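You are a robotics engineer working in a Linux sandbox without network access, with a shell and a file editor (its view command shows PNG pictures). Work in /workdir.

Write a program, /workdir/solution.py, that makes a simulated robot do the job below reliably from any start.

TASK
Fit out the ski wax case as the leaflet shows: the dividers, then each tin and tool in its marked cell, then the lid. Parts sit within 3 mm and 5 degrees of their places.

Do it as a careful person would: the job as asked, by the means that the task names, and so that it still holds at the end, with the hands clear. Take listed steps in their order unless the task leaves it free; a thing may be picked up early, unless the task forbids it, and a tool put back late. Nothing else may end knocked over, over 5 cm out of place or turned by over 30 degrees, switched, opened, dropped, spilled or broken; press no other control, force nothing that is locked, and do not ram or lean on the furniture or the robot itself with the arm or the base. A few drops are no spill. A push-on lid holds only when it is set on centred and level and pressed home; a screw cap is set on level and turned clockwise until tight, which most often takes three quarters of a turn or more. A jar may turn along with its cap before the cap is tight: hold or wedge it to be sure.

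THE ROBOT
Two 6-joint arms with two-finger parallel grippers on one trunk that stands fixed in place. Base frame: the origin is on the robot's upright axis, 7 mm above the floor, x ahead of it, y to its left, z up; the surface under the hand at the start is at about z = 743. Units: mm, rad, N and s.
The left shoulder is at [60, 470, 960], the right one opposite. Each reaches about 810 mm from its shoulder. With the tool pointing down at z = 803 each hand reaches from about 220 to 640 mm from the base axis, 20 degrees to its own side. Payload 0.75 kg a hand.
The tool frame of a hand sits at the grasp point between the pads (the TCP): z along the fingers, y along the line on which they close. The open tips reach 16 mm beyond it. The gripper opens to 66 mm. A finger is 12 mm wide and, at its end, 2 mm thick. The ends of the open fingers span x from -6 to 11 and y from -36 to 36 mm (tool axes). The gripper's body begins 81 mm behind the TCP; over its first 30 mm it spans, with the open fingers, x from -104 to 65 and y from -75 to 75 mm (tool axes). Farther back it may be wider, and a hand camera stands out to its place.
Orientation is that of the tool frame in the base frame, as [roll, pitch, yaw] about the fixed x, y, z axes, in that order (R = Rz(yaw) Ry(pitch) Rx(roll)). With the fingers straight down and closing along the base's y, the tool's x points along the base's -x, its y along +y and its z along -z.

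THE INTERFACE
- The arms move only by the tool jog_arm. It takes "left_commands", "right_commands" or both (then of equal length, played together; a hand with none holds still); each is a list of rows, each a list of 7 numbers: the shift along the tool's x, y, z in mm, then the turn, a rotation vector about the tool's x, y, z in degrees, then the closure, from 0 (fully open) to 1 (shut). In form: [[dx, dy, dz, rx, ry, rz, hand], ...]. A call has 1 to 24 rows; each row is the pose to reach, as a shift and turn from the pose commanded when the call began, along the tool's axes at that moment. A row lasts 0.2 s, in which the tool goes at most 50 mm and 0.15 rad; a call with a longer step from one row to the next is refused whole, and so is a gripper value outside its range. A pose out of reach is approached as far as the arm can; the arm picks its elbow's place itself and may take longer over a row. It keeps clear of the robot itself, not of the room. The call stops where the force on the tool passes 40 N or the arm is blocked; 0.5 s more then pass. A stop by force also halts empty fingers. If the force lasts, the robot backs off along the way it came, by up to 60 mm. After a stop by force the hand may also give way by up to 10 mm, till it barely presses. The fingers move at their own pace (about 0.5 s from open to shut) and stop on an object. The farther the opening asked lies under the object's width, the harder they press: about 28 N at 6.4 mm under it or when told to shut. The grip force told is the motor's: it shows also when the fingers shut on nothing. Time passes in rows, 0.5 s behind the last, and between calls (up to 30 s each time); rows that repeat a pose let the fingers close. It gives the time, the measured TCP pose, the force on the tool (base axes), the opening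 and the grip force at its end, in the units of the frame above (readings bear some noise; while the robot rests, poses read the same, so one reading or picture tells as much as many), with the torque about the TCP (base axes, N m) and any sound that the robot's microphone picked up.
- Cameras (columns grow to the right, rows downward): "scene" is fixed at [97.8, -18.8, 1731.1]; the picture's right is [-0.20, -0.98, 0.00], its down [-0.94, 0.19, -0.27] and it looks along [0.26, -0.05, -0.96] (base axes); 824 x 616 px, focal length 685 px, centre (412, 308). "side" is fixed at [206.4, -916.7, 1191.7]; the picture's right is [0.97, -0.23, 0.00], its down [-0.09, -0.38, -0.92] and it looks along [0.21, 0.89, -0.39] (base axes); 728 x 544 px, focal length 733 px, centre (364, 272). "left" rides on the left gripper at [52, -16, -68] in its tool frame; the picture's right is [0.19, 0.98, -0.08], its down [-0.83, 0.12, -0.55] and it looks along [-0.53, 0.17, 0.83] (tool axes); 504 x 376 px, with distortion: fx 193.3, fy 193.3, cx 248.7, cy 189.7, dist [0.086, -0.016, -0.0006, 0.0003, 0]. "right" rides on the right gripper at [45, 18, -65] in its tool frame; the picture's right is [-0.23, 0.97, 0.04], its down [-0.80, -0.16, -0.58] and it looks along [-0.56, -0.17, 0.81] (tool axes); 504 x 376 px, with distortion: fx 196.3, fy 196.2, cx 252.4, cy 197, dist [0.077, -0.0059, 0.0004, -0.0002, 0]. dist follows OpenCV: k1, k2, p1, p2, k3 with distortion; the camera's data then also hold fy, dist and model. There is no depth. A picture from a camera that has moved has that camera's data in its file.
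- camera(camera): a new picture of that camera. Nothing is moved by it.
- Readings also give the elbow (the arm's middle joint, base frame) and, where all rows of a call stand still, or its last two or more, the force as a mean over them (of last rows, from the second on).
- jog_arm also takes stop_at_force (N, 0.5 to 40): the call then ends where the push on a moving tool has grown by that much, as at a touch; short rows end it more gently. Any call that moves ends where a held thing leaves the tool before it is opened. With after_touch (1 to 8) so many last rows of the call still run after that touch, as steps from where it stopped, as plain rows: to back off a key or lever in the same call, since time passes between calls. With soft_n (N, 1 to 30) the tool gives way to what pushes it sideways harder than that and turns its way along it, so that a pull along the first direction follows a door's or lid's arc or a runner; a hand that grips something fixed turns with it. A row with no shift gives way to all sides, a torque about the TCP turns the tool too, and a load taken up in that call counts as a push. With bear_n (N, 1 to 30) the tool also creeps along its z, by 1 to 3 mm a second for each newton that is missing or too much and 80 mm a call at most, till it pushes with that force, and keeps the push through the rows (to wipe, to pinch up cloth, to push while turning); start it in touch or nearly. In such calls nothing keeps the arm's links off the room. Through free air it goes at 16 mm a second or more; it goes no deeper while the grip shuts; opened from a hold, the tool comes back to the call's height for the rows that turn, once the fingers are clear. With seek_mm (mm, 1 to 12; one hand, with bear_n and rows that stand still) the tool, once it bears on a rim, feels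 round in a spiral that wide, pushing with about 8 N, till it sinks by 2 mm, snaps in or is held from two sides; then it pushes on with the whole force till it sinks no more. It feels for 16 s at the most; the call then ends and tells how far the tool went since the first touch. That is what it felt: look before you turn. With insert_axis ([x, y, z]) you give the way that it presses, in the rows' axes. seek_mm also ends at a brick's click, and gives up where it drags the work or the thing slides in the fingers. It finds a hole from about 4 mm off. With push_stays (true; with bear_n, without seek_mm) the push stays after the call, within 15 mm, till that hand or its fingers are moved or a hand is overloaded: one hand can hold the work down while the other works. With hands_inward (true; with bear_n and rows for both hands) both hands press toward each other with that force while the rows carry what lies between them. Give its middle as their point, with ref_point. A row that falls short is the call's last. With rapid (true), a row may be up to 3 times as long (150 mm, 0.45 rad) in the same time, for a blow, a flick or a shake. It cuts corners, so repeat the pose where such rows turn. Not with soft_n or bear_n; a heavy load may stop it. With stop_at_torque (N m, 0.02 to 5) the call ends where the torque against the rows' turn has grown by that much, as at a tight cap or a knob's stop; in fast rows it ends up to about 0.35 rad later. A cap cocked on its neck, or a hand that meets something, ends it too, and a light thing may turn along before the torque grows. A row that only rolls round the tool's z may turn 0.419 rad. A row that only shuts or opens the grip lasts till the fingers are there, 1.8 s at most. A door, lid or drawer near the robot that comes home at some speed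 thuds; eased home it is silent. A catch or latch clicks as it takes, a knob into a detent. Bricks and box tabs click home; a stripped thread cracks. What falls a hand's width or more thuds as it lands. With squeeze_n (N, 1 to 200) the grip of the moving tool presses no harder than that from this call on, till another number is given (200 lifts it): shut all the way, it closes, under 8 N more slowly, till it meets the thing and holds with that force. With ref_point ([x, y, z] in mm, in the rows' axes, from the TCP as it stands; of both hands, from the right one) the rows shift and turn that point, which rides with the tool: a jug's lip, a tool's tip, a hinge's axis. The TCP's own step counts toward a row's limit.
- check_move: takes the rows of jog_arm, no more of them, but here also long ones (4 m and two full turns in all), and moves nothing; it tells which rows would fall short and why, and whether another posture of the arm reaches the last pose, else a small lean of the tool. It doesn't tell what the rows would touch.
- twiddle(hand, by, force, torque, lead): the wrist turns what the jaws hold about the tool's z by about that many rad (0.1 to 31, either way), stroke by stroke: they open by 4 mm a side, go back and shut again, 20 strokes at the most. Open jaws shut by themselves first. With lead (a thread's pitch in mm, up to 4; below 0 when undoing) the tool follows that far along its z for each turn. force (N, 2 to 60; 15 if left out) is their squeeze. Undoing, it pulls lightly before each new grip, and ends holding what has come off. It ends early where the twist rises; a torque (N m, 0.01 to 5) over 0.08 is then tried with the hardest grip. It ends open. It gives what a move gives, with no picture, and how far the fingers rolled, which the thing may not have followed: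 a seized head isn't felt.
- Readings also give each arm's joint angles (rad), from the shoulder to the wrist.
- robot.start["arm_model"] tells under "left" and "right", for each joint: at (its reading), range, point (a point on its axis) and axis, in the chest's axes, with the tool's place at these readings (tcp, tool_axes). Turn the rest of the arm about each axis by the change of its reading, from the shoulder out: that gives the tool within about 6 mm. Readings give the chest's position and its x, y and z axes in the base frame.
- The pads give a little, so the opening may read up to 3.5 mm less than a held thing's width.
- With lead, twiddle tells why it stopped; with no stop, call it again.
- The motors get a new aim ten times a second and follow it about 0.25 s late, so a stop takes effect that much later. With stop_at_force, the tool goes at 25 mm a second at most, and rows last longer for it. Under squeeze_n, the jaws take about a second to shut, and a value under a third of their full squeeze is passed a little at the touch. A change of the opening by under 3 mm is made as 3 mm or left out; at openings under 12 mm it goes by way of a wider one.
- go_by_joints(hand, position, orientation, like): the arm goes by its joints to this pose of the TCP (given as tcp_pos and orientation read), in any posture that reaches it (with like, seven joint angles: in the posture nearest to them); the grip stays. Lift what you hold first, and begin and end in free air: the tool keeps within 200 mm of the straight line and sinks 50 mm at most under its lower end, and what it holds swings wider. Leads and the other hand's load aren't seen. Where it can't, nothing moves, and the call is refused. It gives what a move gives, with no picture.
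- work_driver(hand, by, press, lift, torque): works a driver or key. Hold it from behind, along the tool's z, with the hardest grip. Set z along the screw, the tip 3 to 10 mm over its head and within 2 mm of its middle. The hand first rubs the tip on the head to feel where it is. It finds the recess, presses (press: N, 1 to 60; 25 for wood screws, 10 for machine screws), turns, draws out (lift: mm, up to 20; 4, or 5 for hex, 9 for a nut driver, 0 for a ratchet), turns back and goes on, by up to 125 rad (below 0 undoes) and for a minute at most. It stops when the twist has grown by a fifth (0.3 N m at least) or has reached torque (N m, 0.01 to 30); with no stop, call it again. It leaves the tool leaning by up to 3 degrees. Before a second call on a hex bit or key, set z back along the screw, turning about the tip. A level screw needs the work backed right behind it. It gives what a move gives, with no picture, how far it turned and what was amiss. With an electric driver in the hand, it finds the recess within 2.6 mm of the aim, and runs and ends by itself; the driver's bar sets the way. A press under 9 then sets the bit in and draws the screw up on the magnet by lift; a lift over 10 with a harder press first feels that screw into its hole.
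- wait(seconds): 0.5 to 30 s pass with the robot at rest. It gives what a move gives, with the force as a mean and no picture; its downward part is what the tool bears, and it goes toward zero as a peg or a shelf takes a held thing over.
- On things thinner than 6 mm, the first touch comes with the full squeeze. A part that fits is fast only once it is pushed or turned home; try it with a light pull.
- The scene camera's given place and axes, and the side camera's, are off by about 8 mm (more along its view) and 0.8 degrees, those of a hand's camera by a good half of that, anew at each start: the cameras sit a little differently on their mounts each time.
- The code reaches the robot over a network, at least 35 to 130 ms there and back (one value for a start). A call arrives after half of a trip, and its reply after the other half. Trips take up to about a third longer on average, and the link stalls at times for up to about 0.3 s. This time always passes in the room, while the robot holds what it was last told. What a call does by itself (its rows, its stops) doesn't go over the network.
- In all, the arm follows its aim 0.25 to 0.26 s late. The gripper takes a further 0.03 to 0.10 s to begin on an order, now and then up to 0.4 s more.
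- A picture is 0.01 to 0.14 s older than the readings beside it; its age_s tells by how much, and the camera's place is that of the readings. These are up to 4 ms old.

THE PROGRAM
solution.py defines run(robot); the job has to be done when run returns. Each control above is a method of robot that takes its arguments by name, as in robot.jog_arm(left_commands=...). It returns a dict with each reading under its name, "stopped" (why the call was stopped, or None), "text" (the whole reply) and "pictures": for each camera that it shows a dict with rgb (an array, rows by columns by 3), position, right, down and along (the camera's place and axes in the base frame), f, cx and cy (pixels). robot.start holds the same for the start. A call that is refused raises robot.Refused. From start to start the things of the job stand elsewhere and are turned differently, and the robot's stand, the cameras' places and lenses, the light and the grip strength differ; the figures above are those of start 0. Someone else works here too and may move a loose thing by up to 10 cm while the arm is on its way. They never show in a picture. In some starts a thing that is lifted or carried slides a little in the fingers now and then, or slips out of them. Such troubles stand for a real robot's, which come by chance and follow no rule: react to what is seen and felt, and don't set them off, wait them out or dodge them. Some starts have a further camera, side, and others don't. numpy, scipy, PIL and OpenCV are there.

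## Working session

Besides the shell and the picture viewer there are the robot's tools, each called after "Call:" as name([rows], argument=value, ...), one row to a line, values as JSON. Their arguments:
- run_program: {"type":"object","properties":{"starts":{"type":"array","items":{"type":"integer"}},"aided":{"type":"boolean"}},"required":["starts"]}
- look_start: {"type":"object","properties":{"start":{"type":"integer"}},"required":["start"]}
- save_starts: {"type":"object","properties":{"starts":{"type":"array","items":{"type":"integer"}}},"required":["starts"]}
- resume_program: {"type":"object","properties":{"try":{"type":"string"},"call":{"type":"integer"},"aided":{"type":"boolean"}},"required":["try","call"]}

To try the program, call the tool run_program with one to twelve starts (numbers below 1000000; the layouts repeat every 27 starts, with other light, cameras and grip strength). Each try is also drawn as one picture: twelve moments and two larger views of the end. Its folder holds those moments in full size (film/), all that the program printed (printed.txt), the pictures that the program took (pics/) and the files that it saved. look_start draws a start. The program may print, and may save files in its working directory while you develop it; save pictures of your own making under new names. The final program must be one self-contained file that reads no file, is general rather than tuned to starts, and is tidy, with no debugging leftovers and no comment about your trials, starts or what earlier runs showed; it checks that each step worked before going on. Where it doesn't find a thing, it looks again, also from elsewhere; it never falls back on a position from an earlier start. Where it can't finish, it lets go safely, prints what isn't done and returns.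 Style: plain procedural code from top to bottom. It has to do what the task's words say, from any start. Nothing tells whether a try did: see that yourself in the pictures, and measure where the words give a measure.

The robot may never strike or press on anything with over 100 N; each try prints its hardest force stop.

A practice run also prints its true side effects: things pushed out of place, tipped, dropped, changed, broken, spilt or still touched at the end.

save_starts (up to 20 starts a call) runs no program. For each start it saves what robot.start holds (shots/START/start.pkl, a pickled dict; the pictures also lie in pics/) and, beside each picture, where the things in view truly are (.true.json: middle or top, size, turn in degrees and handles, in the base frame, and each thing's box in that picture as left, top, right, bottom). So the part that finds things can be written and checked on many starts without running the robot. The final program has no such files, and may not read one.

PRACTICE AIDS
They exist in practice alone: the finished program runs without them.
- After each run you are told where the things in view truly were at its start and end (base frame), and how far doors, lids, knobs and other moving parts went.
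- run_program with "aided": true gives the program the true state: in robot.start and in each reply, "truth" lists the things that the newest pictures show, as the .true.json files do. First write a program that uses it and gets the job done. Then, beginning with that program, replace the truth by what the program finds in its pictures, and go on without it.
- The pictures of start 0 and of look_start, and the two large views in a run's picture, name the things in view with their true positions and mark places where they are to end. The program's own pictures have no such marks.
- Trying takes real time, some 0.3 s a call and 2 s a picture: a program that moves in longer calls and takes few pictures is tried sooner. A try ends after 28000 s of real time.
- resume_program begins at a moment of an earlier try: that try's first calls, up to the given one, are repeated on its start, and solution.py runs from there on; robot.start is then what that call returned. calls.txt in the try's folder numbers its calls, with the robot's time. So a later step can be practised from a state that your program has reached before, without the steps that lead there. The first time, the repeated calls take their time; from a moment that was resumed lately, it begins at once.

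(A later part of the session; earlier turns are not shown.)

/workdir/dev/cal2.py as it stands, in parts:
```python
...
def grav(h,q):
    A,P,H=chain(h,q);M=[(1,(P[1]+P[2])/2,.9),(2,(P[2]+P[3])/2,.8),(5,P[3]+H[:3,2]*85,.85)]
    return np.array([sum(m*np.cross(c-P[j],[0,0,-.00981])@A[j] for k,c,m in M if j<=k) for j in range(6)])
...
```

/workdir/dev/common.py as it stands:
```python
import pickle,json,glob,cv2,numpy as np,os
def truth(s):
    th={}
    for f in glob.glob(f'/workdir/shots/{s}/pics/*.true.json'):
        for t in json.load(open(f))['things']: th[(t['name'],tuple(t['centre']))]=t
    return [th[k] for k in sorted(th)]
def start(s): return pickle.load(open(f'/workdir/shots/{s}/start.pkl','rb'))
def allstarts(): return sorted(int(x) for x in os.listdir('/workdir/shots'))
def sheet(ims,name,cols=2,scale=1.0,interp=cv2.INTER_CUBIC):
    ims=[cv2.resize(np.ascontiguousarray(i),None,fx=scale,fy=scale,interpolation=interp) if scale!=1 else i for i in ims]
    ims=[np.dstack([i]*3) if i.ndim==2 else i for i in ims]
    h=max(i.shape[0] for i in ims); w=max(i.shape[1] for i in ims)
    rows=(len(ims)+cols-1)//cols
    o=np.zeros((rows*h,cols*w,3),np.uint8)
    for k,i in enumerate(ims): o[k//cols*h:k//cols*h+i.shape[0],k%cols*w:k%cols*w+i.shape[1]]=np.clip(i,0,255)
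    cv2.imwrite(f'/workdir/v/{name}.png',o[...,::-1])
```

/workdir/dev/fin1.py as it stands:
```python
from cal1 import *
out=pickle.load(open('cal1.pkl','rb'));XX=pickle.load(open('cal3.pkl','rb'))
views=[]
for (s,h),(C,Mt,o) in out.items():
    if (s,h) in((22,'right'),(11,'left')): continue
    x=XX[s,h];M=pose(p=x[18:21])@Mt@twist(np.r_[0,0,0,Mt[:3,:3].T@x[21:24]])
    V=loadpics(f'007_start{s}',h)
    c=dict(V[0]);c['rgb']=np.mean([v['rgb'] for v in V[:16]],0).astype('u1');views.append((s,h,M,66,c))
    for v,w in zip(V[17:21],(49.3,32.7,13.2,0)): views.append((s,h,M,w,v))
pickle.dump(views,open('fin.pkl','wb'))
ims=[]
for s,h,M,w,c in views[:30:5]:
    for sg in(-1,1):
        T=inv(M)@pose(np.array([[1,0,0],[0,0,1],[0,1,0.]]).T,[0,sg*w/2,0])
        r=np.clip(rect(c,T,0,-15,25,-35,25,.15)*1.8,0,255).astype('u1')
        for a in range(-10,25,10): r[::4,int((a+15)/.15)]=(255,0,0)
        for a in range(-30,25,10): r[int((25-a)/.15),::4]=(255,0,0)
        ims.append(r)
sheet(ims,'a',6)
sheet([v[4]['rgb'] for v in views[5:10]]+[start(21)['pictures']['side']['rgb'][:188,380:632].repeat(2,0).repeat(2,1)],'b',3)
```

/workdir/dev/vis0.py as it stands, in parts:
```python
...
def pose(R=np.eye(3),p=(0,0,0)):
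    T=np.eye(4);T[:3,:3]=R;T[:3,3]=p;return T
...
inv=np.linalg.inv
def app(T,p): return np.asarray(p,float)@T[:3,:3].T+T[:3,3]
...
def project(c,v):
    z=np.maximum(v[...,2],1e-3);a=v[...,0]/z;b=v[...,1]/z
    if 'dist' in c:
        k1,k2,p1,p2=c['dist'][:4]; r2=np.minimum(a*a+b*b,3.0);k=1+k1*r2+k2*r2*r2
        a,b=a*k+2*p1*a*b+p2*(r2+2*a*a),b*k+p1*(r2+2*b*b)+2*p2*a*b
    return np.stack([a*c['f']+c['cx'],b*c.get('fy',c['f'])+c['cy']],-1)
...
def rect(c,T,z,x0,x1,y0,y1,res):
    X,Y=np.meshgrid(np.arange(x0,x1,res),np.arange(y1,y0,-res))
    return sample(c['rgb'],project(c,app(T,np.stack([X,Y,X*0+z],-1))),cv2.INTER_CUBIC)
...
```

View /workdir/v/a.png

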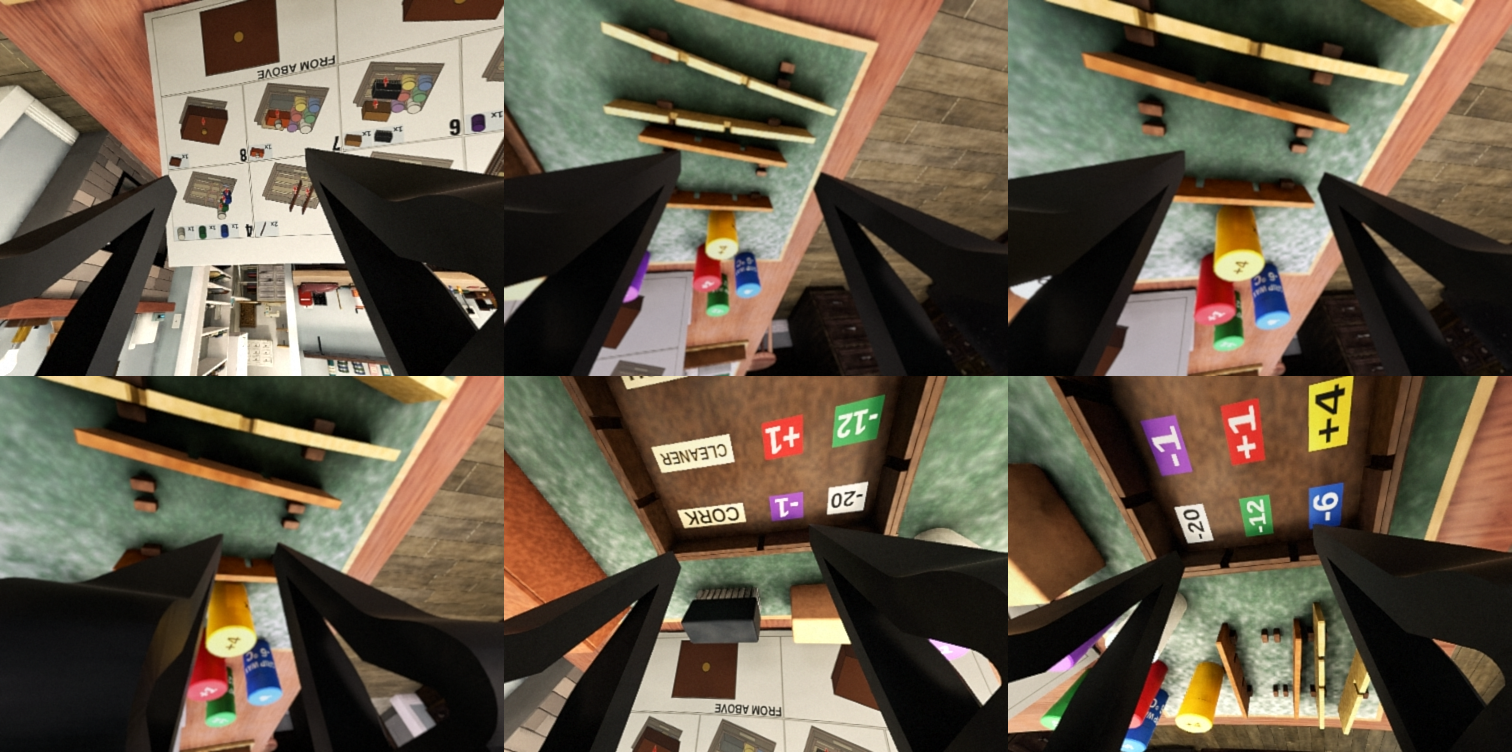

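```bash
cd /workdir/dev && cat ba2.py | head -40; python - <<'E'
from common import *
for t in truth(0): print(t)
T=pickle.load(open('Ts2.pkl','rb'));print(type(T),len(T),list(T)[:30] if isinstance(T,dict) else '')
E
```

```text
from common import *
from vis0 import *
import sys
from scipy.optimize import least_squares
np.set_printoptions(suppress=True,precision=2,linewidth=200)
L=pickle.load(open('../runs/006_start0/log.pkl','rb'));V=[p for p in L['pics'] if p['cam']=='right']
Ts=pickle.load(open('Ts.pkl','rb'));Ts[16]=None
for v in V: v['pic']['cx']-=.5;v['pic']['cy']-=.5
def model(m):
    E=[rectedges(*a,5) for a in m.reshape(9,4)]
    return np.vstack([e[0] for e in E]),np.vstack([e[1] for e in E])
m0=np.array([[x,y*44.5,w,h] for y in(-1,0,1) for x,w,h in((-63.6,25.7,19.8),(-19.1,25.7,19.8),(44.5,57.2,15.8))]).ravel()
g=np.max([v['pic']['rgb'].max(2) for v in V[:19]],0); mo=cv2.dilate((g<95).astype('u1'),np.ones((15,15),'u1'));mc=mo*0;mc[140:]=1
idx=[k for k in range(20) if Ts[k] is not None]
for gam in (1,2.2):
    P,N=model(m0);obs={}
    for k,v in enumerate(V):
        if Ts[k] is None: continue
        c=dict(v['pic']);c['rgb']=255*(c['rgb']/255.)**gam;T=Ts[k]
        for r in(4,2,2):
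            q,n,ok,_,_=edges(c,T,P,N,r,15); ok&=~sample(mo if k<19 else mc,q[None],cv2.INTER_NEAREST)[0].astype(bool)
            s=least_squares(lambda x:((project(c,app(T@twist(x),P[ok]))-q[ok])*n[ok]).sum(1),np.zeros(6),loss='cauchy',f_scale=r/5,x_scale='jac');T=T@twist(s.x)
        Ts[k]=T;obs[k]=q,n,ok
    def f(x):
        P,_=model(x[4:40]);o=[(x[4:40]-m0)*.1]
        for i,k in enumerate(idx):
            q,n,ok=obs[k];c=dict(V[k]['pic']);c['cx']+=x[1];c['cy']+=x[2];c['f']+=x[3];c['fy']+=x[3]
            o.append(((project(c,app(Ts[k]@twist(x[40+6*i:46+6*i]),P[ok]))-q[ok])*n[ok]).sum(1)+x[0])
        return np.concatenate(o)
    s=least_squares(f,np.r_[np.zeros(4),m0,np.zeros(6*len(idx))],loss='cauchy',f_scale=.3,x_scale='jac',max_nfev=25)
    print(gam,s.x[:4],np.median(abs(s.fun)));print(s.x[4:40].reshape(3,12))
pickle.dump(Ts,open('Ts2.pkl','wb'))
C=pose(Rot.from_euler('z',-90,degrees=True).as_matrix(),[399,-116,751])
from base0 import fk
for k,v in enumerate(V):
    if Ts[k] is None: continue
    q=np.delete(v['r']['right_joint angles'],2);p,R=fk('right',q);H=pose(R,v['r']['right_tcp_pos'])
    if k==0: M=inv(H)@campose(v['pic'])
    Ht=C@inv(Ts[k])@inv(M)
    print(k,v['tag'],q,Ht[:3,3]-H[:3,3],Rot.from_matrix(Ht[:3,:3]@R.T).as_rotvec()*57.3)
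{'name': 'black ski brush', 'centre': [547.0, -172.0, 776.0], 'size': [74.0, 36.0, 50.0], 'yaw': -90.0, 'tilt': 0, 'foot_top_z': [751.0, 801.0]}
{'name': 'blue wax tin', 'centre': [577.0, 172.0, 778.0], 'size': [36.0, 36.0, 53.0], 'yaw': -75.0, 'tilt': 0, 'foot_top_z': [751.0, 805.0], 'box': [172, 181, 197, 216]}
{'name': 'green project board', 'centre': [434.0, -116.0, 752.0], 'size': [713.0, 307.0, 17.0], 'yaw': -90.0, 'tilt': 0, 'foot_top_z': [743.0, 760.0], 'box': [-19, -11, 254, 197]}
{'name': 'green wax tin', 'centre': [644.0, 135.0, 770.0], 'size': [36.0, 36.0, 53.0], 'yaw': -119.0, 'tilt': 0, 'foot_top_z': [743.0, 797.0], 'box': [150, 207, 176, 241]}
{'name': 'long divider', 'centre': [324.0, 127.0, 764.0], 'size': [173.0, 5.0, 26.0], 'yaw': 82.0, 'tilt': 0, 'foot_top_z': [751.0, 777.0], 'box': [179, -2, 229, 22]}
{'name': 'long divider', 'centre': [361.0, 117.0, 764.0], 'size': [173.0, 5.0, 26.0], 'yaw': 90.0, 'tilt': 0, 'foot_top_z': [751.0, 777.0], 'box': [18, -9, 218, 49]}
{'name': 'orange cleaner flask', 'centre': [312.0, -429.0, 778.0], 'size': [74.0, 36.0, 54.0], 'yaw': 101.0, 'tilt': 0, 'foot_top_z': [751.0, 805.0]}
{'name': 'purple wax tin', 'centre': [563.0, 17.0, 778.0], 'size': [36.0, 36.0, 53.0], 'yaw': 110.0, 'tilt': 0, 'foot_top_z': [751.0, 805.0], 'box': [64, 164, 81, 168]}
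{'name': 'red wax tin', 'centre': [555.0, 113.0, 778.0], 'size': [36.0, 36.0, 53.0], 'yaw': 141.0, 'tilt': 0, 'foot_top_z': [751.0, 805.0]}
{'name': 'short divider', 'centre': [385.0, 117.0, 764.0], 'size': [135.0, 5.0, 26.0], 'yaw': 85.0, 'tilt': 0, 'foot_top_z': [751.0, 777.0], 'box': [49, 18, 199, 74]}
{'name': 'short divider', 'centre': [450.0, 117.0, 764.0], 'size': [135.0, 5.0, 26.0], 'yaw': 90.0, 'tilt': 0, 'foot_top_z': [751.0, 777.0], 'box': [73, 96, 198, 126]}
{'name': 'ski wax case', 'centre': [399.0, -116.0, 767.0], 'size': [201.0, 162.0, 32.0], 'yaw': -90.0, 'tilt': 0, 'foot_top_z': [751.0, 783.0], 'box': [-18, 11, 25, 115]}
{'name': 'wax case lid', 'centre': [454.0, -386.0, 795.0], 'size': [197.0, 159.0, 87.0], 'yaw': 0.0, 'tilt': 0, 'foot_top_z': [751.0, 838.0]}
{'name': 'waxing cork', 'centre': [548.0, -63.0, 776.0], 'size': [74.0, 36.0, 50.0], 'yaw': -90.0, 'tilt': 0, 'foot_top_z': [751.0, 801.0], 'box': [-14, 146, 40, 181]}
{'name': 'white wax tin', 'centre': [497.0, 18.0, 778.0], 'size': [36.0, 36.0, 53.0], 'yaw': 168.0, 'tilt': 0, 'foot_top_z': [751.0, 805.0], 'box': [13, 117, 82, 162]}
{'name': 'yellow wax tin', 'centre': [487.0, 126.0, 778.0], 'size': [36.0, 36.0, 53.0], 'yaw': 169.0, 'tilt': 0, 'foot_top_z': [751.0, 805.0], 'box': [130, 125, 169, 157]}
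<class 'list'> 62 
```

```bash
cd /workdir/dev && cat > t.py <<'E'
from common import *
from vis0 import *
np.set_printoptions(suppress=True,precision=2,linewidth=200)
S={}
for s in allstarts():
    tr=truth(s);b=[t for t in tr if 'board' in t['name']][0];k=b['size'][0]/713*.988
    for t in tr: S.setdefault(t['name'] if 'tin' not in t['name'] else 'tin',[]).append([k]+t['size'])
for n,v in S.items():
    v=np.array(v);print(n,((v[:,1:]-.5)/v[:,:1]).max(0),((v[:,1:]+.5)/v[:,:1]).min(0),(v[:,1:]/v[:,:1]).mean(0))
print(np.sort(np.array(S['wax case lid'])[:,0]))
L=pickle.load(open('../runs/006_start0/log.pkl','rb'));V=[p for p in L['pics'] if p['cam']=='right']
sheet([V[i]['pic']['rgb'] for i in range(20)],'a',5,.6,cv2.INTER_AREA)
E
python t.py
```

```text
black ski brush [75.15 36.08 50.1 ] [75.19 36.08 50.19] [75.2  36.02 50.1 ]
tin [36.08 36.08 54.02] [36.08 36.08 54.15] [36.02 36.02 54.13]
green project board [721.16 310.91  16.96] [722.16 310.74  17.18] [721.66 310.74  17.08]
long divider [175.26   4.88  26.04] [175.27   5.54  26.12] [175.35   5.21  26.2 ]
orange cleaner flask [75.15 36.08 55.07] [75.19 36.08 55.16] [75.2  36.02 55.17]
short divider [136.19   4.88  26.04] [136.08   5.54  26.12] [136.15   5.21  26.2 ]
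ski wax case [203.48 164.41  32.06] [203.37 164.38  32.09] [203.49 164.33  32.14]
wax case lid [199.46 160.43  88.25] [199.42 160.43  88.17] [199.56 160.38  88.2 ]
waxing cork [75.15 36.08 50.1 ] [75.19 36.08 50.19] [75.2  36.02 50.1 ]
[0.92 0.92 0.92 0.92 0.93 0.93 0.93 0.93 0.93 0.93 0.94 0.94 0.94 0.94 0.94 0.94 0.94 0.95 0.95 0.95 0.95 0.95 0.95 0.95 0.95 0.95 0.95 0.95 0.95 0.95 0.96 0.96 0.96 0.96 0.96 0.96 0.96 0.96 0.96
 0.96 0.96 0.97 0.97 0.98 0.98 0.98 0.98 0.98 0.98 0.98 0.98 0.98 0.98 0.98 0.98 0.98 0.99 0.99 0.99 0.99 0.99 0.99 0.99 0.99 0.99 0.99 0.99]
```

View /workdir/v/a.png

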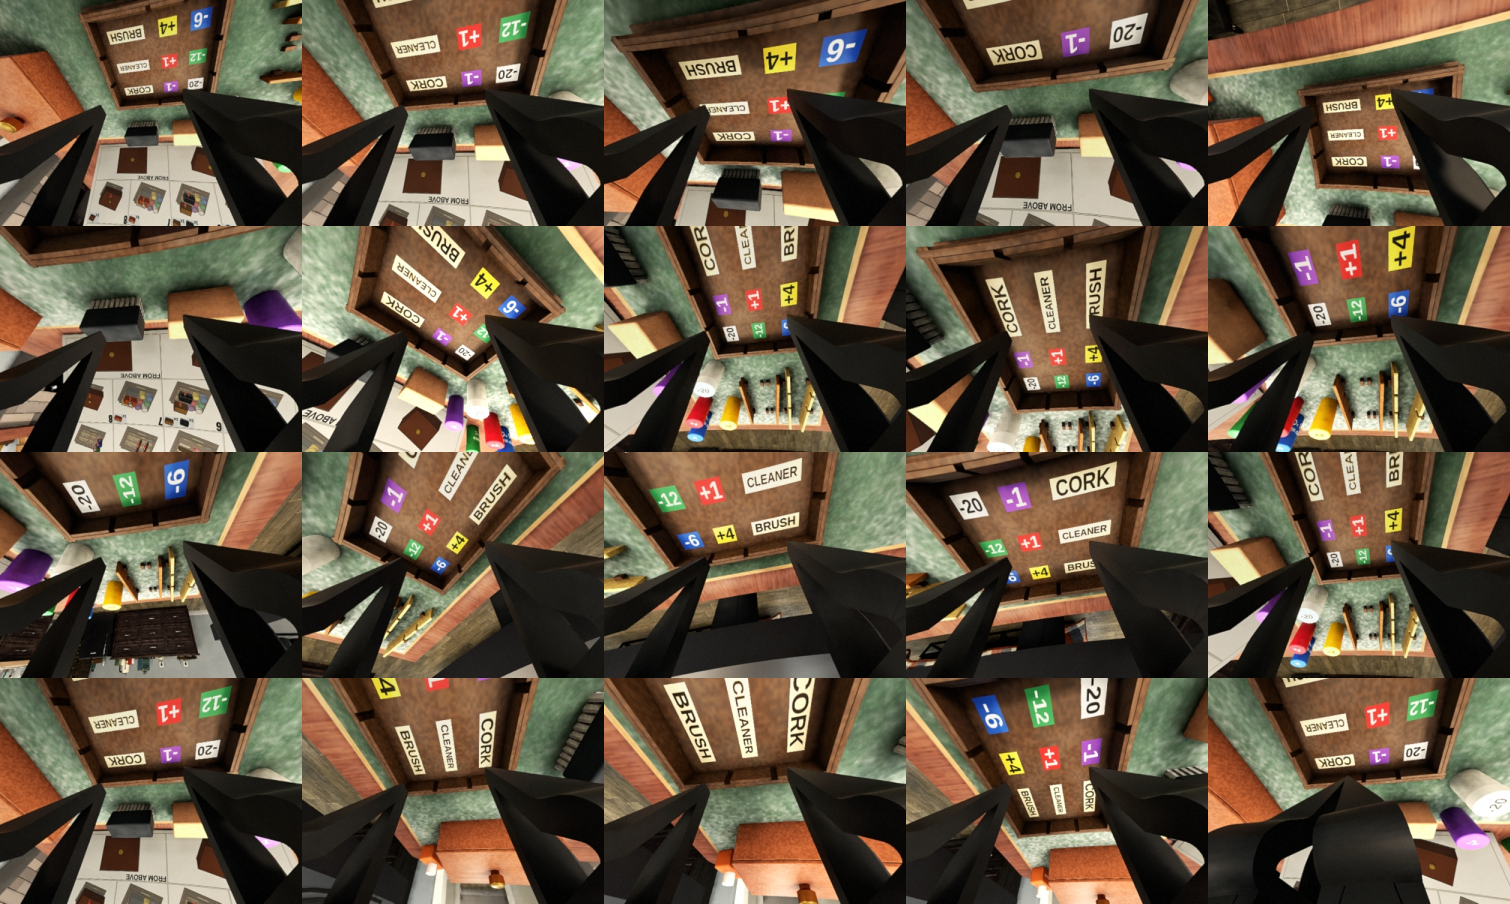

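```bash
cd /workdir/dev && cat > t.py <<'E'
from common import *
from vis0 import *
import warnings;warnings.simplefilter('ignore')
np.set_printoptions(suppress=True,precision=2,linewidth=200)
L=pickle.load(open('../runs/006_start0/log.pkl','rb'));V=[p['pic'] for p in L['pics'] if p['cam']=='right']
Ts=pickle.load(open('Ts2.pkl','rb'))
g=np.max([v['rgb'].max(2) for v in V[:19]],0); mo=cv2.dilate((g<95).astype('u1'),np.ones((11,11),'u1'))
S=pose(p=[0,0,5])@np.diag([.989,.989,.989,1])@pose(p=[0,0,-6])
for v in V:
    v['cx']-=.5;v['cy']-=.5;v['rgb']=v['rgb'].astype('f');v['rgb'][mo>0]=np.nan;v['rgb'][[0,-1]]=np.nan;v['rgb'][:,[0,-1]]=np.nan
def st(z,b,res):
    o=np.array([rect(v,T@S,z,*b,res) for v,T in zip(V[:19],Ts) if T is not None]);o[o==0]=np.nan;return o
for z in(30.5,31,31.5,32,32.5):
    o=st(z,(-95,95,-75,75),.5).mean(3);m=np.ones(o.shape[1:],bool);m[21:-21,22:-22]=0;m[:8]=m[-8:]=0;m[:,:8]=m[:,-8:]=0;print(z,np.nanmean(np.nanstd(o,0)[m]))
a=np.nanmedian(st(31.6,(-105,15,10,85),.1),0)*1.9
for x in range(-100,15,10): a[::6,int((x+105)*10)]=(0,255,255)
for y in range(20,85,10): a[int((85-y)*10),::6]=(0,255,255)
sheet([np.nan_to_num(a)],'a',1)
def prof(b,ax):
    p=np.nanmean(np.nanmedian(st(31.6,b,.1),0)**2,axis=(ax,2));g=gaussian_filter1d(p,3,order=1);from scipy.signal import find_peaks
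    i,_=find_peaks(abs(g),height=abs(g).max()*.4);return (b[0]+i*.1 if ax==0 else b[3]-i*.1)
for s in(-1,1):
    print(prof((s*86-.5,s*86+.5,-30,30),1),prof((-50,10,s*66.5-.5,s*66.5+.5),0))
    print(prof((s*90-10,s*90+10,22,23),0),prof((s*90-10,s*90+10,-5,5),0),prof((2.5,3.5,s*70-10,s*70+10),1),prof((20,30,s*70-10,s*70+10),1))
E
python t.py
```

```text
30.5 13.86501
31 12.62385
31.5 12.116424
32 12.770733
32.5 14.155806
[ 25.7  19.4 -19.4 -25.6] [-44.9 -38.6   0.1   6.4]
[-88.1] [-88.4 -87.3 -84.6] [-68.6 -71.9] [-65.1 -68.  -69.  -72. ]
[ 25.6  19.2 -19.4 -25.6] [-44.9 -38.7   0.1   6.2]
[88.1] [84.5 87.4 90.9] [68.9] [69.2 65.3]
```

View /workdir/v/a.png

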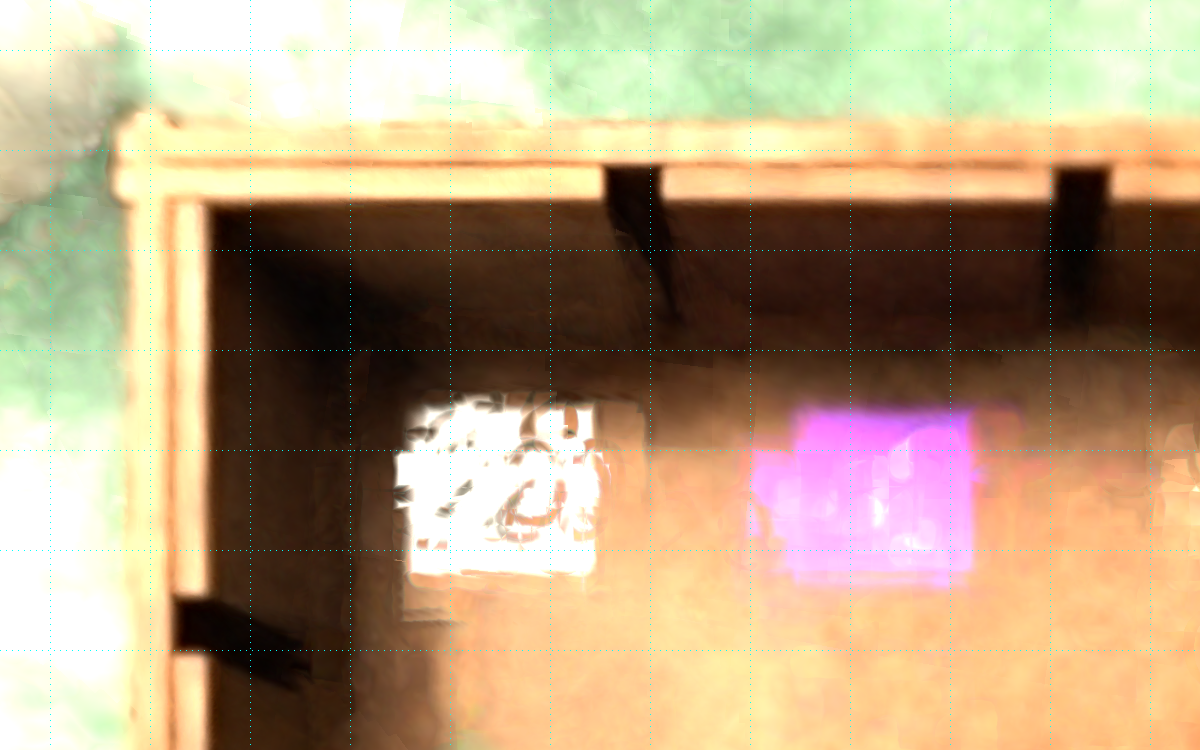

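```bash
cd /workdir/dev
ls ../runs/*/log.pkl; cat > t.py <<'E'
from cal2 import *
np.set_printoptions(precision=1)
R=[]
for f in glob.glob('../runs/00[678]*/log.pkl'):
    L=pickle.load(open(f,'rb'))['log'];last={}
    for e in L:
        h=e['h']
        if e['qc'] is None or e['qm'] is None: continue
        if h in last: R.append(np.c_[e['qc']-e['qm'],e['qm']-last[h],grav(h,e['qm'])])
        last[h]=e['qm']
R=np.array(R);print(R.shape)
for j in range(6):
    o,d,g=R[:,j].T;k=(abs(d)>.006)&(abs(o)<.09);s=np.sign(d)
    A=np.c_[g,s,s*abs(g),s*0+1][k];r=least_squares(lambda x:A@x-o[k]*1000,np.zeros(4),loss='cauchy',f_scale=2);print(j,k.sum(),r.x,np.percentile(abs(r.fun),[50,90,97]),g.min().round(2),g.max().round(2))
    for lo,hi in((.006,.02),(.02,.1),(.1,9)):
        m=(abs(d[k])>lo)&(abs(d[k])<hi);print('    ',m.sum(),np.median(r.fun[m]*s[k][m]).round(1),np.std(r.fun[m]*s[k][m]).round(1))
E
python t.py; python fin1.py; cat ../solution.py
```

```text
../runs/005_start0/log.pkl
../runs/006_start0/log.pkl
../runs/008_start1/log.pkl
(170, 6, 3)
0 36 [0.  2.6 0.  0.6] [1.5 5.1 6.3] 0.0 0.0
     17 -0.1 2.6
     15 0.1 3.0
     4 1.0 1.7
1 30 [ -1.3   8.3   1.6 -15.7] [ 2.8 24.2 30.9] 7.1 8.88
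     11 7.8 13.4
     11 0.1 9.8
     8 -1.8 3.3
2 41 [-29.9 -32.1  11.2  95.9] [ 4.4 20.5 27.2] 2.93 3.54
     21 5.8 10.2
     5 4.4 8.3
     15 -0.6 8.2
3 20 [-9.3  1.3 -0.3 -0.8] [2.5 4.1 5.7] -0.19 0.19
     14 -0.1 2.4
     1 1.3 0.0
     5 -0.5 3.5
4 35 [ 51.2  -2.2 112.7   3.8] [ 3.7  8.8 12.5] -0.26 0.13
     16 2.1 3.8
     5 -1.7 6.2
     14 -1.9 5.0
5 29 [ 0.   3.7 -0.   2.4] [2.4 7.  8.6] -0.0 0.0
     9 0.5 4.1
     6 -0.5 3.5
     14 -0.2 4.2
import sys; sys.path.insert(0,'/workdir/dev')
from base0 import *
def run(robot):
  x=X(robot)
  try:
    h='right'; rng=np.random.default_rng(0)
    x.goto(h,[430,-100,880],DOWN)
    q0=x.log[-1]['qc']
    q=q0+[.012,.06,-.04,.015,.025,.015]; x.rows(h,[fk(h,q)],tag='fine0')
    for i in range(40):
        q=q+np.array([1,1,-1,1,1,1])*.0007; x.rows(h,[fk(h,q)],tag='fine')
    for i in range(10):
        q=q0+rng.uniform(-.003,.003,6); A=np.array([.004,.025,-.012,.005,.01,.006])
        x.rows(h,[fk(h,q+A*(-1)**k*(1.9-k*.08)) for k in range(18)]+[fk(h,q)],tag='dither')
    for i in range(8):
        q=q0+rng.uniform(-.003,.003,6); A=np.array([.004,.025,-.012,.005,.01,.006])
        x.rows(h,[fk(h,q+A*(-1)**(k//2)*(1.6-k//2*.1)) for k in range(20)]+[fk(h,q)],tag='dither2')
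  finally: x.save()
```

View /workdir/v/b.png

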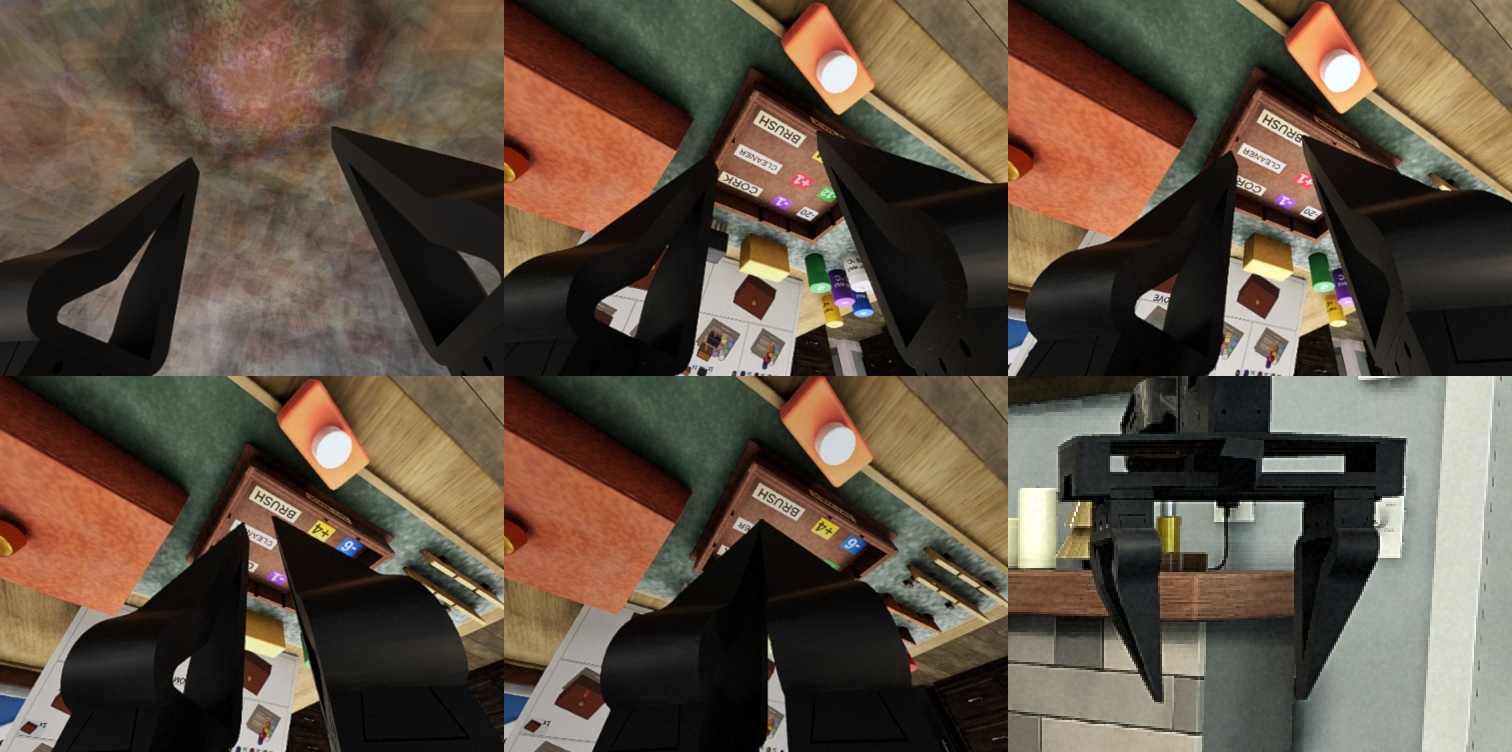

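```bash
cd /workdir/dev && cat > t.py <<'E'
from common import *
from vis0 import *
views=pickle.load(open('fin.pkl','rb'))
F=np.array([[x,y,z] for z,xs,ys in((16,(-1.5,9),(0,2.5)),(-38,(-10,25),(1,24)),(-52,(-14,25),(1,27)),(-81,(-20,15),(1,27))) for x in xs for y in ys])
from scipy.spatial import ConvexHull
S=ConvexHull(F).simplices;u=np.linspace(0,1,12)[:,None,None]
ims=[]
for s,h,M,w,c in [views[i] for i in(0,2,6,8,11,13,17,19,21,28,33,47)]:
    im=np.clip(c['rgb']*1.7,0,255).astype('u1')
    for sg in(-1,1):
        P=(F+[0,w/2,0])*[1,sg,1];cc={k:v for k,v in c.items() if k!='dist'};v=app(inv(M),P);i=ConvexHull(project(cc,v)).vertices
        v=(v[i]*(1-u)+v[np.roll(i,-1)]*u).transpose(1,0,2).reshape(-1,3)
        cv2.polylines(im,[np.clip(project(c,v),-5000,5000).round().astype('i')],1,(0,255,255))
    ims.append(im[100:])
sheet(ims,'a',3)
E
python t.py
```

```text
(no output)
```

View /workdir/v/a.png

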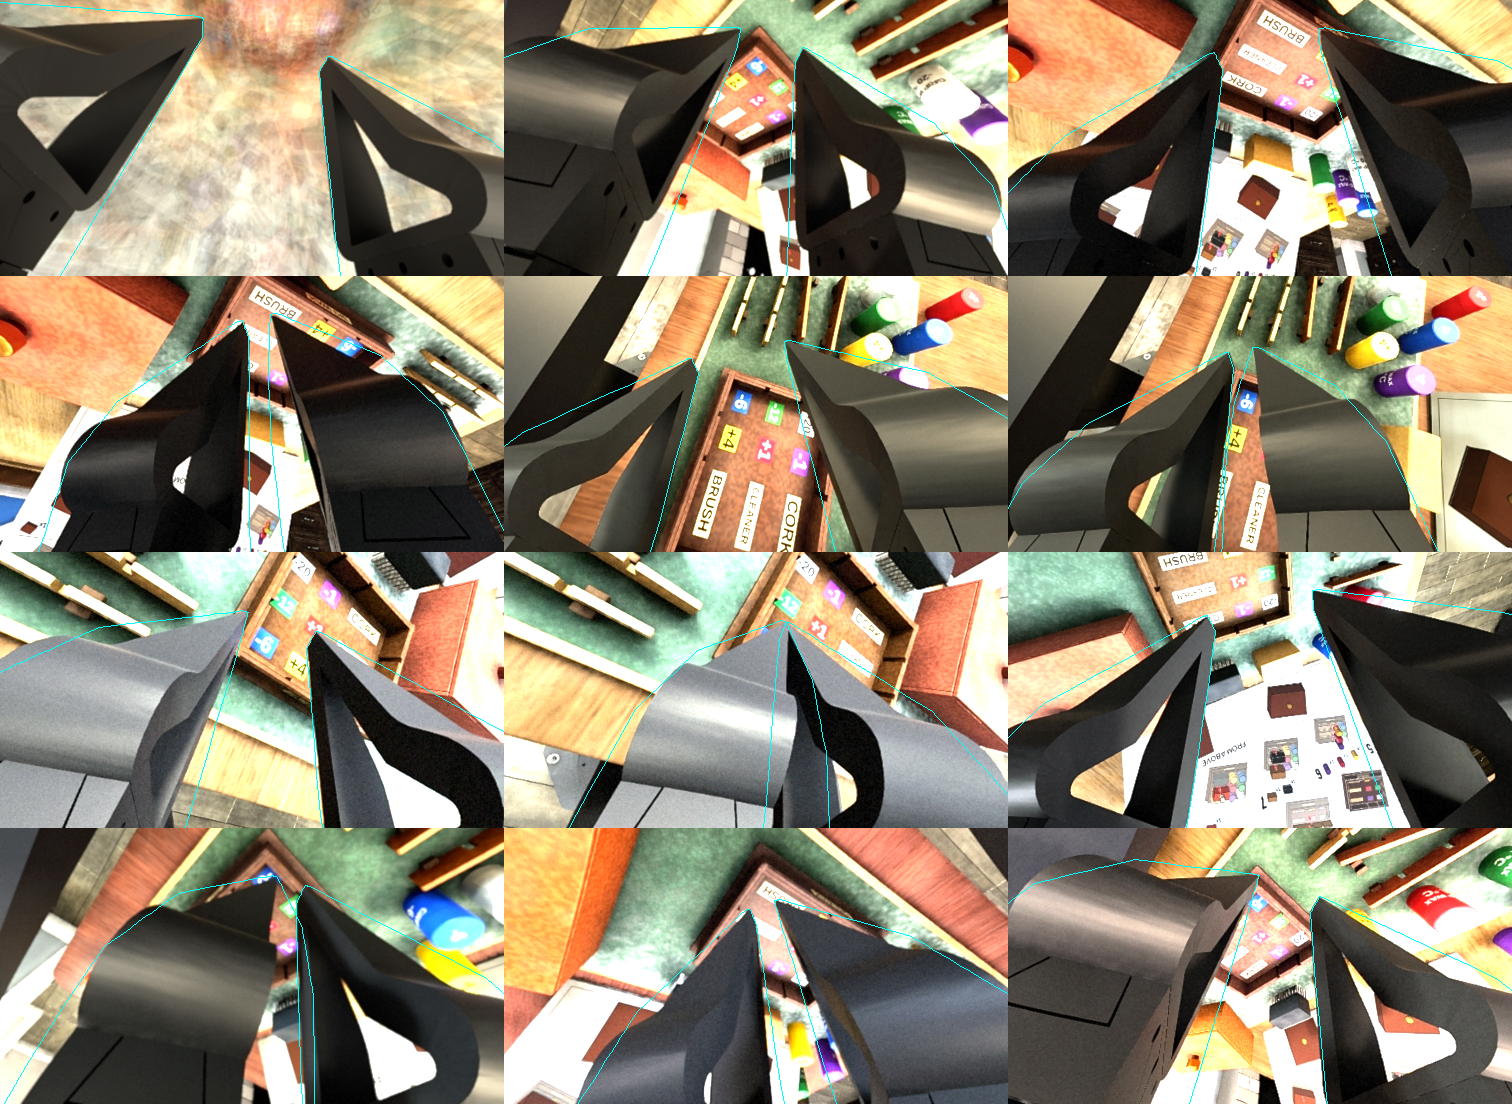

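```bash
cd /workdir/dev
cat > t.py <<'E'
from cal2 import *
np.set_printoptions(precision=1)
L=pickle.load(open('../runs/008_start1/log.pkl','rb'))['log'];q0=L[1]['qc']
for e in L[1:30]: print(((e['qc']-q0)*1000)[0].round(1),(e['qm']-L[1]['qm'])*1000,(np.delete(e['r']['right_joint angles'],2)-np.delete(L[1]['r']['right_joint angles'],2))*1000,e['pose'][0]-e['cmd'][0],e['r']['right_contact_force'])
print(L[5]['r']['text'])
E
python t.py
```

```text
0.0 [0. 0. 0. 0. 0. 0.] [0. 0. 0. 0. 0. 0.] [-1.5 -3.6 -6. ] [-4.5, -6.1, -0.3]
0.7 [ 0.1  0.3  1.2  0.7 -0.8 -0.1] [ 0.  1. -2.  0.  0.  0.] [-1.5 -4.  -6.3] [-4.1, -5.0, -0.1]
1.4 [ 0.1  0.3  1.2  0.7 -0.8 -0.1] [ 0.  1. -2.  0.  0.  0.] [-1.1 -4.3 -6.2] [-4.4, -4.8, 1.0]
2.1 [ 2.9  2.8 -0.5  0.2  0.5  2.8] [ 2.  3. -2.  0.  0.  2.] [-1.7 -3.8 -6.8] [-3.9, -5.2, 0.1]
2.8 [ 3.4  4.8 -4.7  0.2  2.6  3.3] [ 2.  5. -5.  0.  0.  2.] [-1.2 -3.5 -6.5] [-4.8, -5.7, 0.5]
3.5 [ 5.4  5.3 -5.2  0.4  2.6  5.3] [ 5.  5. -5.  0.  0.  5.] [-1.5 -3.1 -6.5] [-0.5, 0.1, 1.2]
4.2 [ 5.6  5.  -4.7  0.4  2.4  5.4] [ 5.  5. -5.  0.  0.  5.] [-1.2 -3.4 -6.3] [1.5, 0.7, 1.5]
4.9 [ 6.1  6.8 -3.5  2.3  6.4 10.2] [ 5.  7. -5.  3.  7.  9.] [-2.2 -4.2 -7.4] [-5.2, -5.3, -1.0]
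5.6 [ 6.   6.  -1.9  3.8  4.3  9.7] [ 5.  7. -5.  5.  5.  9.] [-2.  -4.4 -7.2] [-3.1, -4.2, 1.6]
6.3 [ 6.1  6.2 -2.5  3.8  4.5  9.8] [ 5.  7. -5.  5.  5.  9.] [-1.6 -4.6 -7. ] [-4.0, -3.3, 0.6]
7.0 [ 8.   5.8 -1.6  3.8  4.1  9.7] [ 7.  7. -5.  5.  5.  9.] [-2.  -4.3 -6.9] [-1.2, -1.9, 0.7]
7.7 [ 8.3  5.9 -1.5  3.8  3.9 10. ] [ 7.  7. -5.  5.  5.  9.] [-1.7 -4.6 -6.8] [-3.3, -2.9, 0.9]
8.4 [ 9.8  6.3 -2.8  4.6 -0.2 12.5] [ 9.  7. -5.  5.  2. 11.] [-1.3 -3.4 -6.5] [-0.8, -0.9, 2.0]
9.1 [ 10.2  17.6 -17.5   6.9  13.7  11. ] [  9.  17. -17.   7.  12.  11.] [-1.2 -3.2 -8.1] [-6.5, -5.7, -0.7]
9.8 [ 10.7  18.3 -18.4   6.9  13.9  11.5] [ 10.  17. -17.   7.  12.  11.] [-0.9 -3.2 -8. ] [-2.3, -4.1, 0.8]
10.5 [ 10.7  18.3 -18.4   6.9  13.9  11.5] [ 10.  17. -17.   7.  12.  11.] [-0.6 -3.5 -7.9] [-3.2, -3.6, 0.7]
11.2 [ 12.8  18.  -17.5   6.3  12.6  12.9] [ 12.  17. -17.   7.  12.  11.] [-0.9 -3.2 -7.8] [-1.2, -0.3, 1.6]
11.9 [ 12.9  16.2 -15.1  15.2  11.7  13.7] [ 12.  17. -17.  16.  12.  12.] [-2.  -2.5 -7.3] [1.0, 0.7, 0.9]
12.6 [ 13.2  16.2 -15.1  15.2  11.7  13.9] [ 12.  17. -17.  16.  12.  12.] [-1.7 -2.7 -7.2] [0.2, 0.0, 0.8]
13.3 [ 13.2  16.2 -15.1  15.2  11.7  13.9] [ 12.  17. -17.  16.  12.  12.] [-1.4 -3.1 -7. ] [-0.5, -0.6, 0.6]
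14.0 [ 13.1  16.2 -15.   15.4  11.6  15.8] [ 12.  17. -17.  16.  12.  14.] [-1.  -3.4 -6.8] [1.6, 2.5, 0.2]
14.7 [ 13.1  16.2 -15.   15.4  11.6  15.8] [ 12.  17. -17.  16.  12.  14.] [-0.6 -3.8 -6.7] [2.1, 1.7, 1.5]
15.4 [ 14.2  16.8 -13.6  15.   11.7  19. ] [ 12.  17. -15.  17.  12.  16.] [-0.9 -4.1 -7.2] [1.0, 1.3, 1.1]
16.1 [ 14.2  16.9 -11.9  16.5  11.3  18.5] [ 12.  17. -14.  17.  12.  18.] [-1.  -4.5 -7.6] [1.8, 2.5, 1.8]
16.8 [ 14.3  16.2 -11.   16.5  11.   18.5] [ 14.  17. -14.  17.  12.  18.] [-0.8 -5.  -7.3] [2.4, 2.2, 1.3]
17.5 [ 14.4  16.7 -11.3  16.5  10.8  18.6] [ 14.  17. -12.  17.  10.  18.] [-0.4 -5.2 -7.3] [2.9, 2.1, 1.1]
18.2 [15.7 16.4 -5.7 15.2  6.9 20.1] [14. 17. -9. 17.  7. 18.] [-0.9 -5.8 -8.6] [1.7, 1.1, 0.6]
18.9 [ 16.4  19.5 -15.   19.1  19.3  20.8] [ 16.  20. -17.  21.  19.  19.] [-1.4 -5.5 -7.3] [0.6, 0.1, 1.4]
19.6 [ 15.9  20.1 -15.9  21.1  16.   19.9] [ 16.  20. -17.  21.  16.  19.] [-0.5 -5.1 -7.3] [1.9, 1.6, 1.6]
time: 5.5
left_tcp_pos: [423.6, 244.5, 998.1]
left_orientation: [3.135, -0.009, 3.14]
left_contact_force: [-1.2, 0.4, -0.2]
left_wrist_torque: [-0.02, -0.02, 0.02]
left_gripper_width: 65.9
left_grasp_force: 0.1
left_joint angles: [0.555, 0.253, 0.0, 1.445, -0.002, 1.457, 0.553]
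left_elbow: [172.9, 400.0, 1236.1]
right_tcp_pos: [421.4, -95.1, 852.9]
right_orientation: [-3.107, -0.053, 3.138]
right_contact_force: [-4.8, -5.7, 0.5]
right_wrist_torque: [0.07, -0.13, 0.01]
right_gripper_width: 65.9
right_grasp_force: 0.0
right_joint angles: [0.798, 0.742, 0.0, 1.131, 0.014, 1.33, 0.796]
right_elbow: [231.9, -294.0, 1141.0]
right joints allow a turn about the tool's z of: [2.269, -3.84]
chest position: [-0.0, 0.1, 960.0]
chest axes: [[1.0, 0.0, 0.0], [0.0, 1.0, 0.0], [0.0, 0.0, 1.0]]
```

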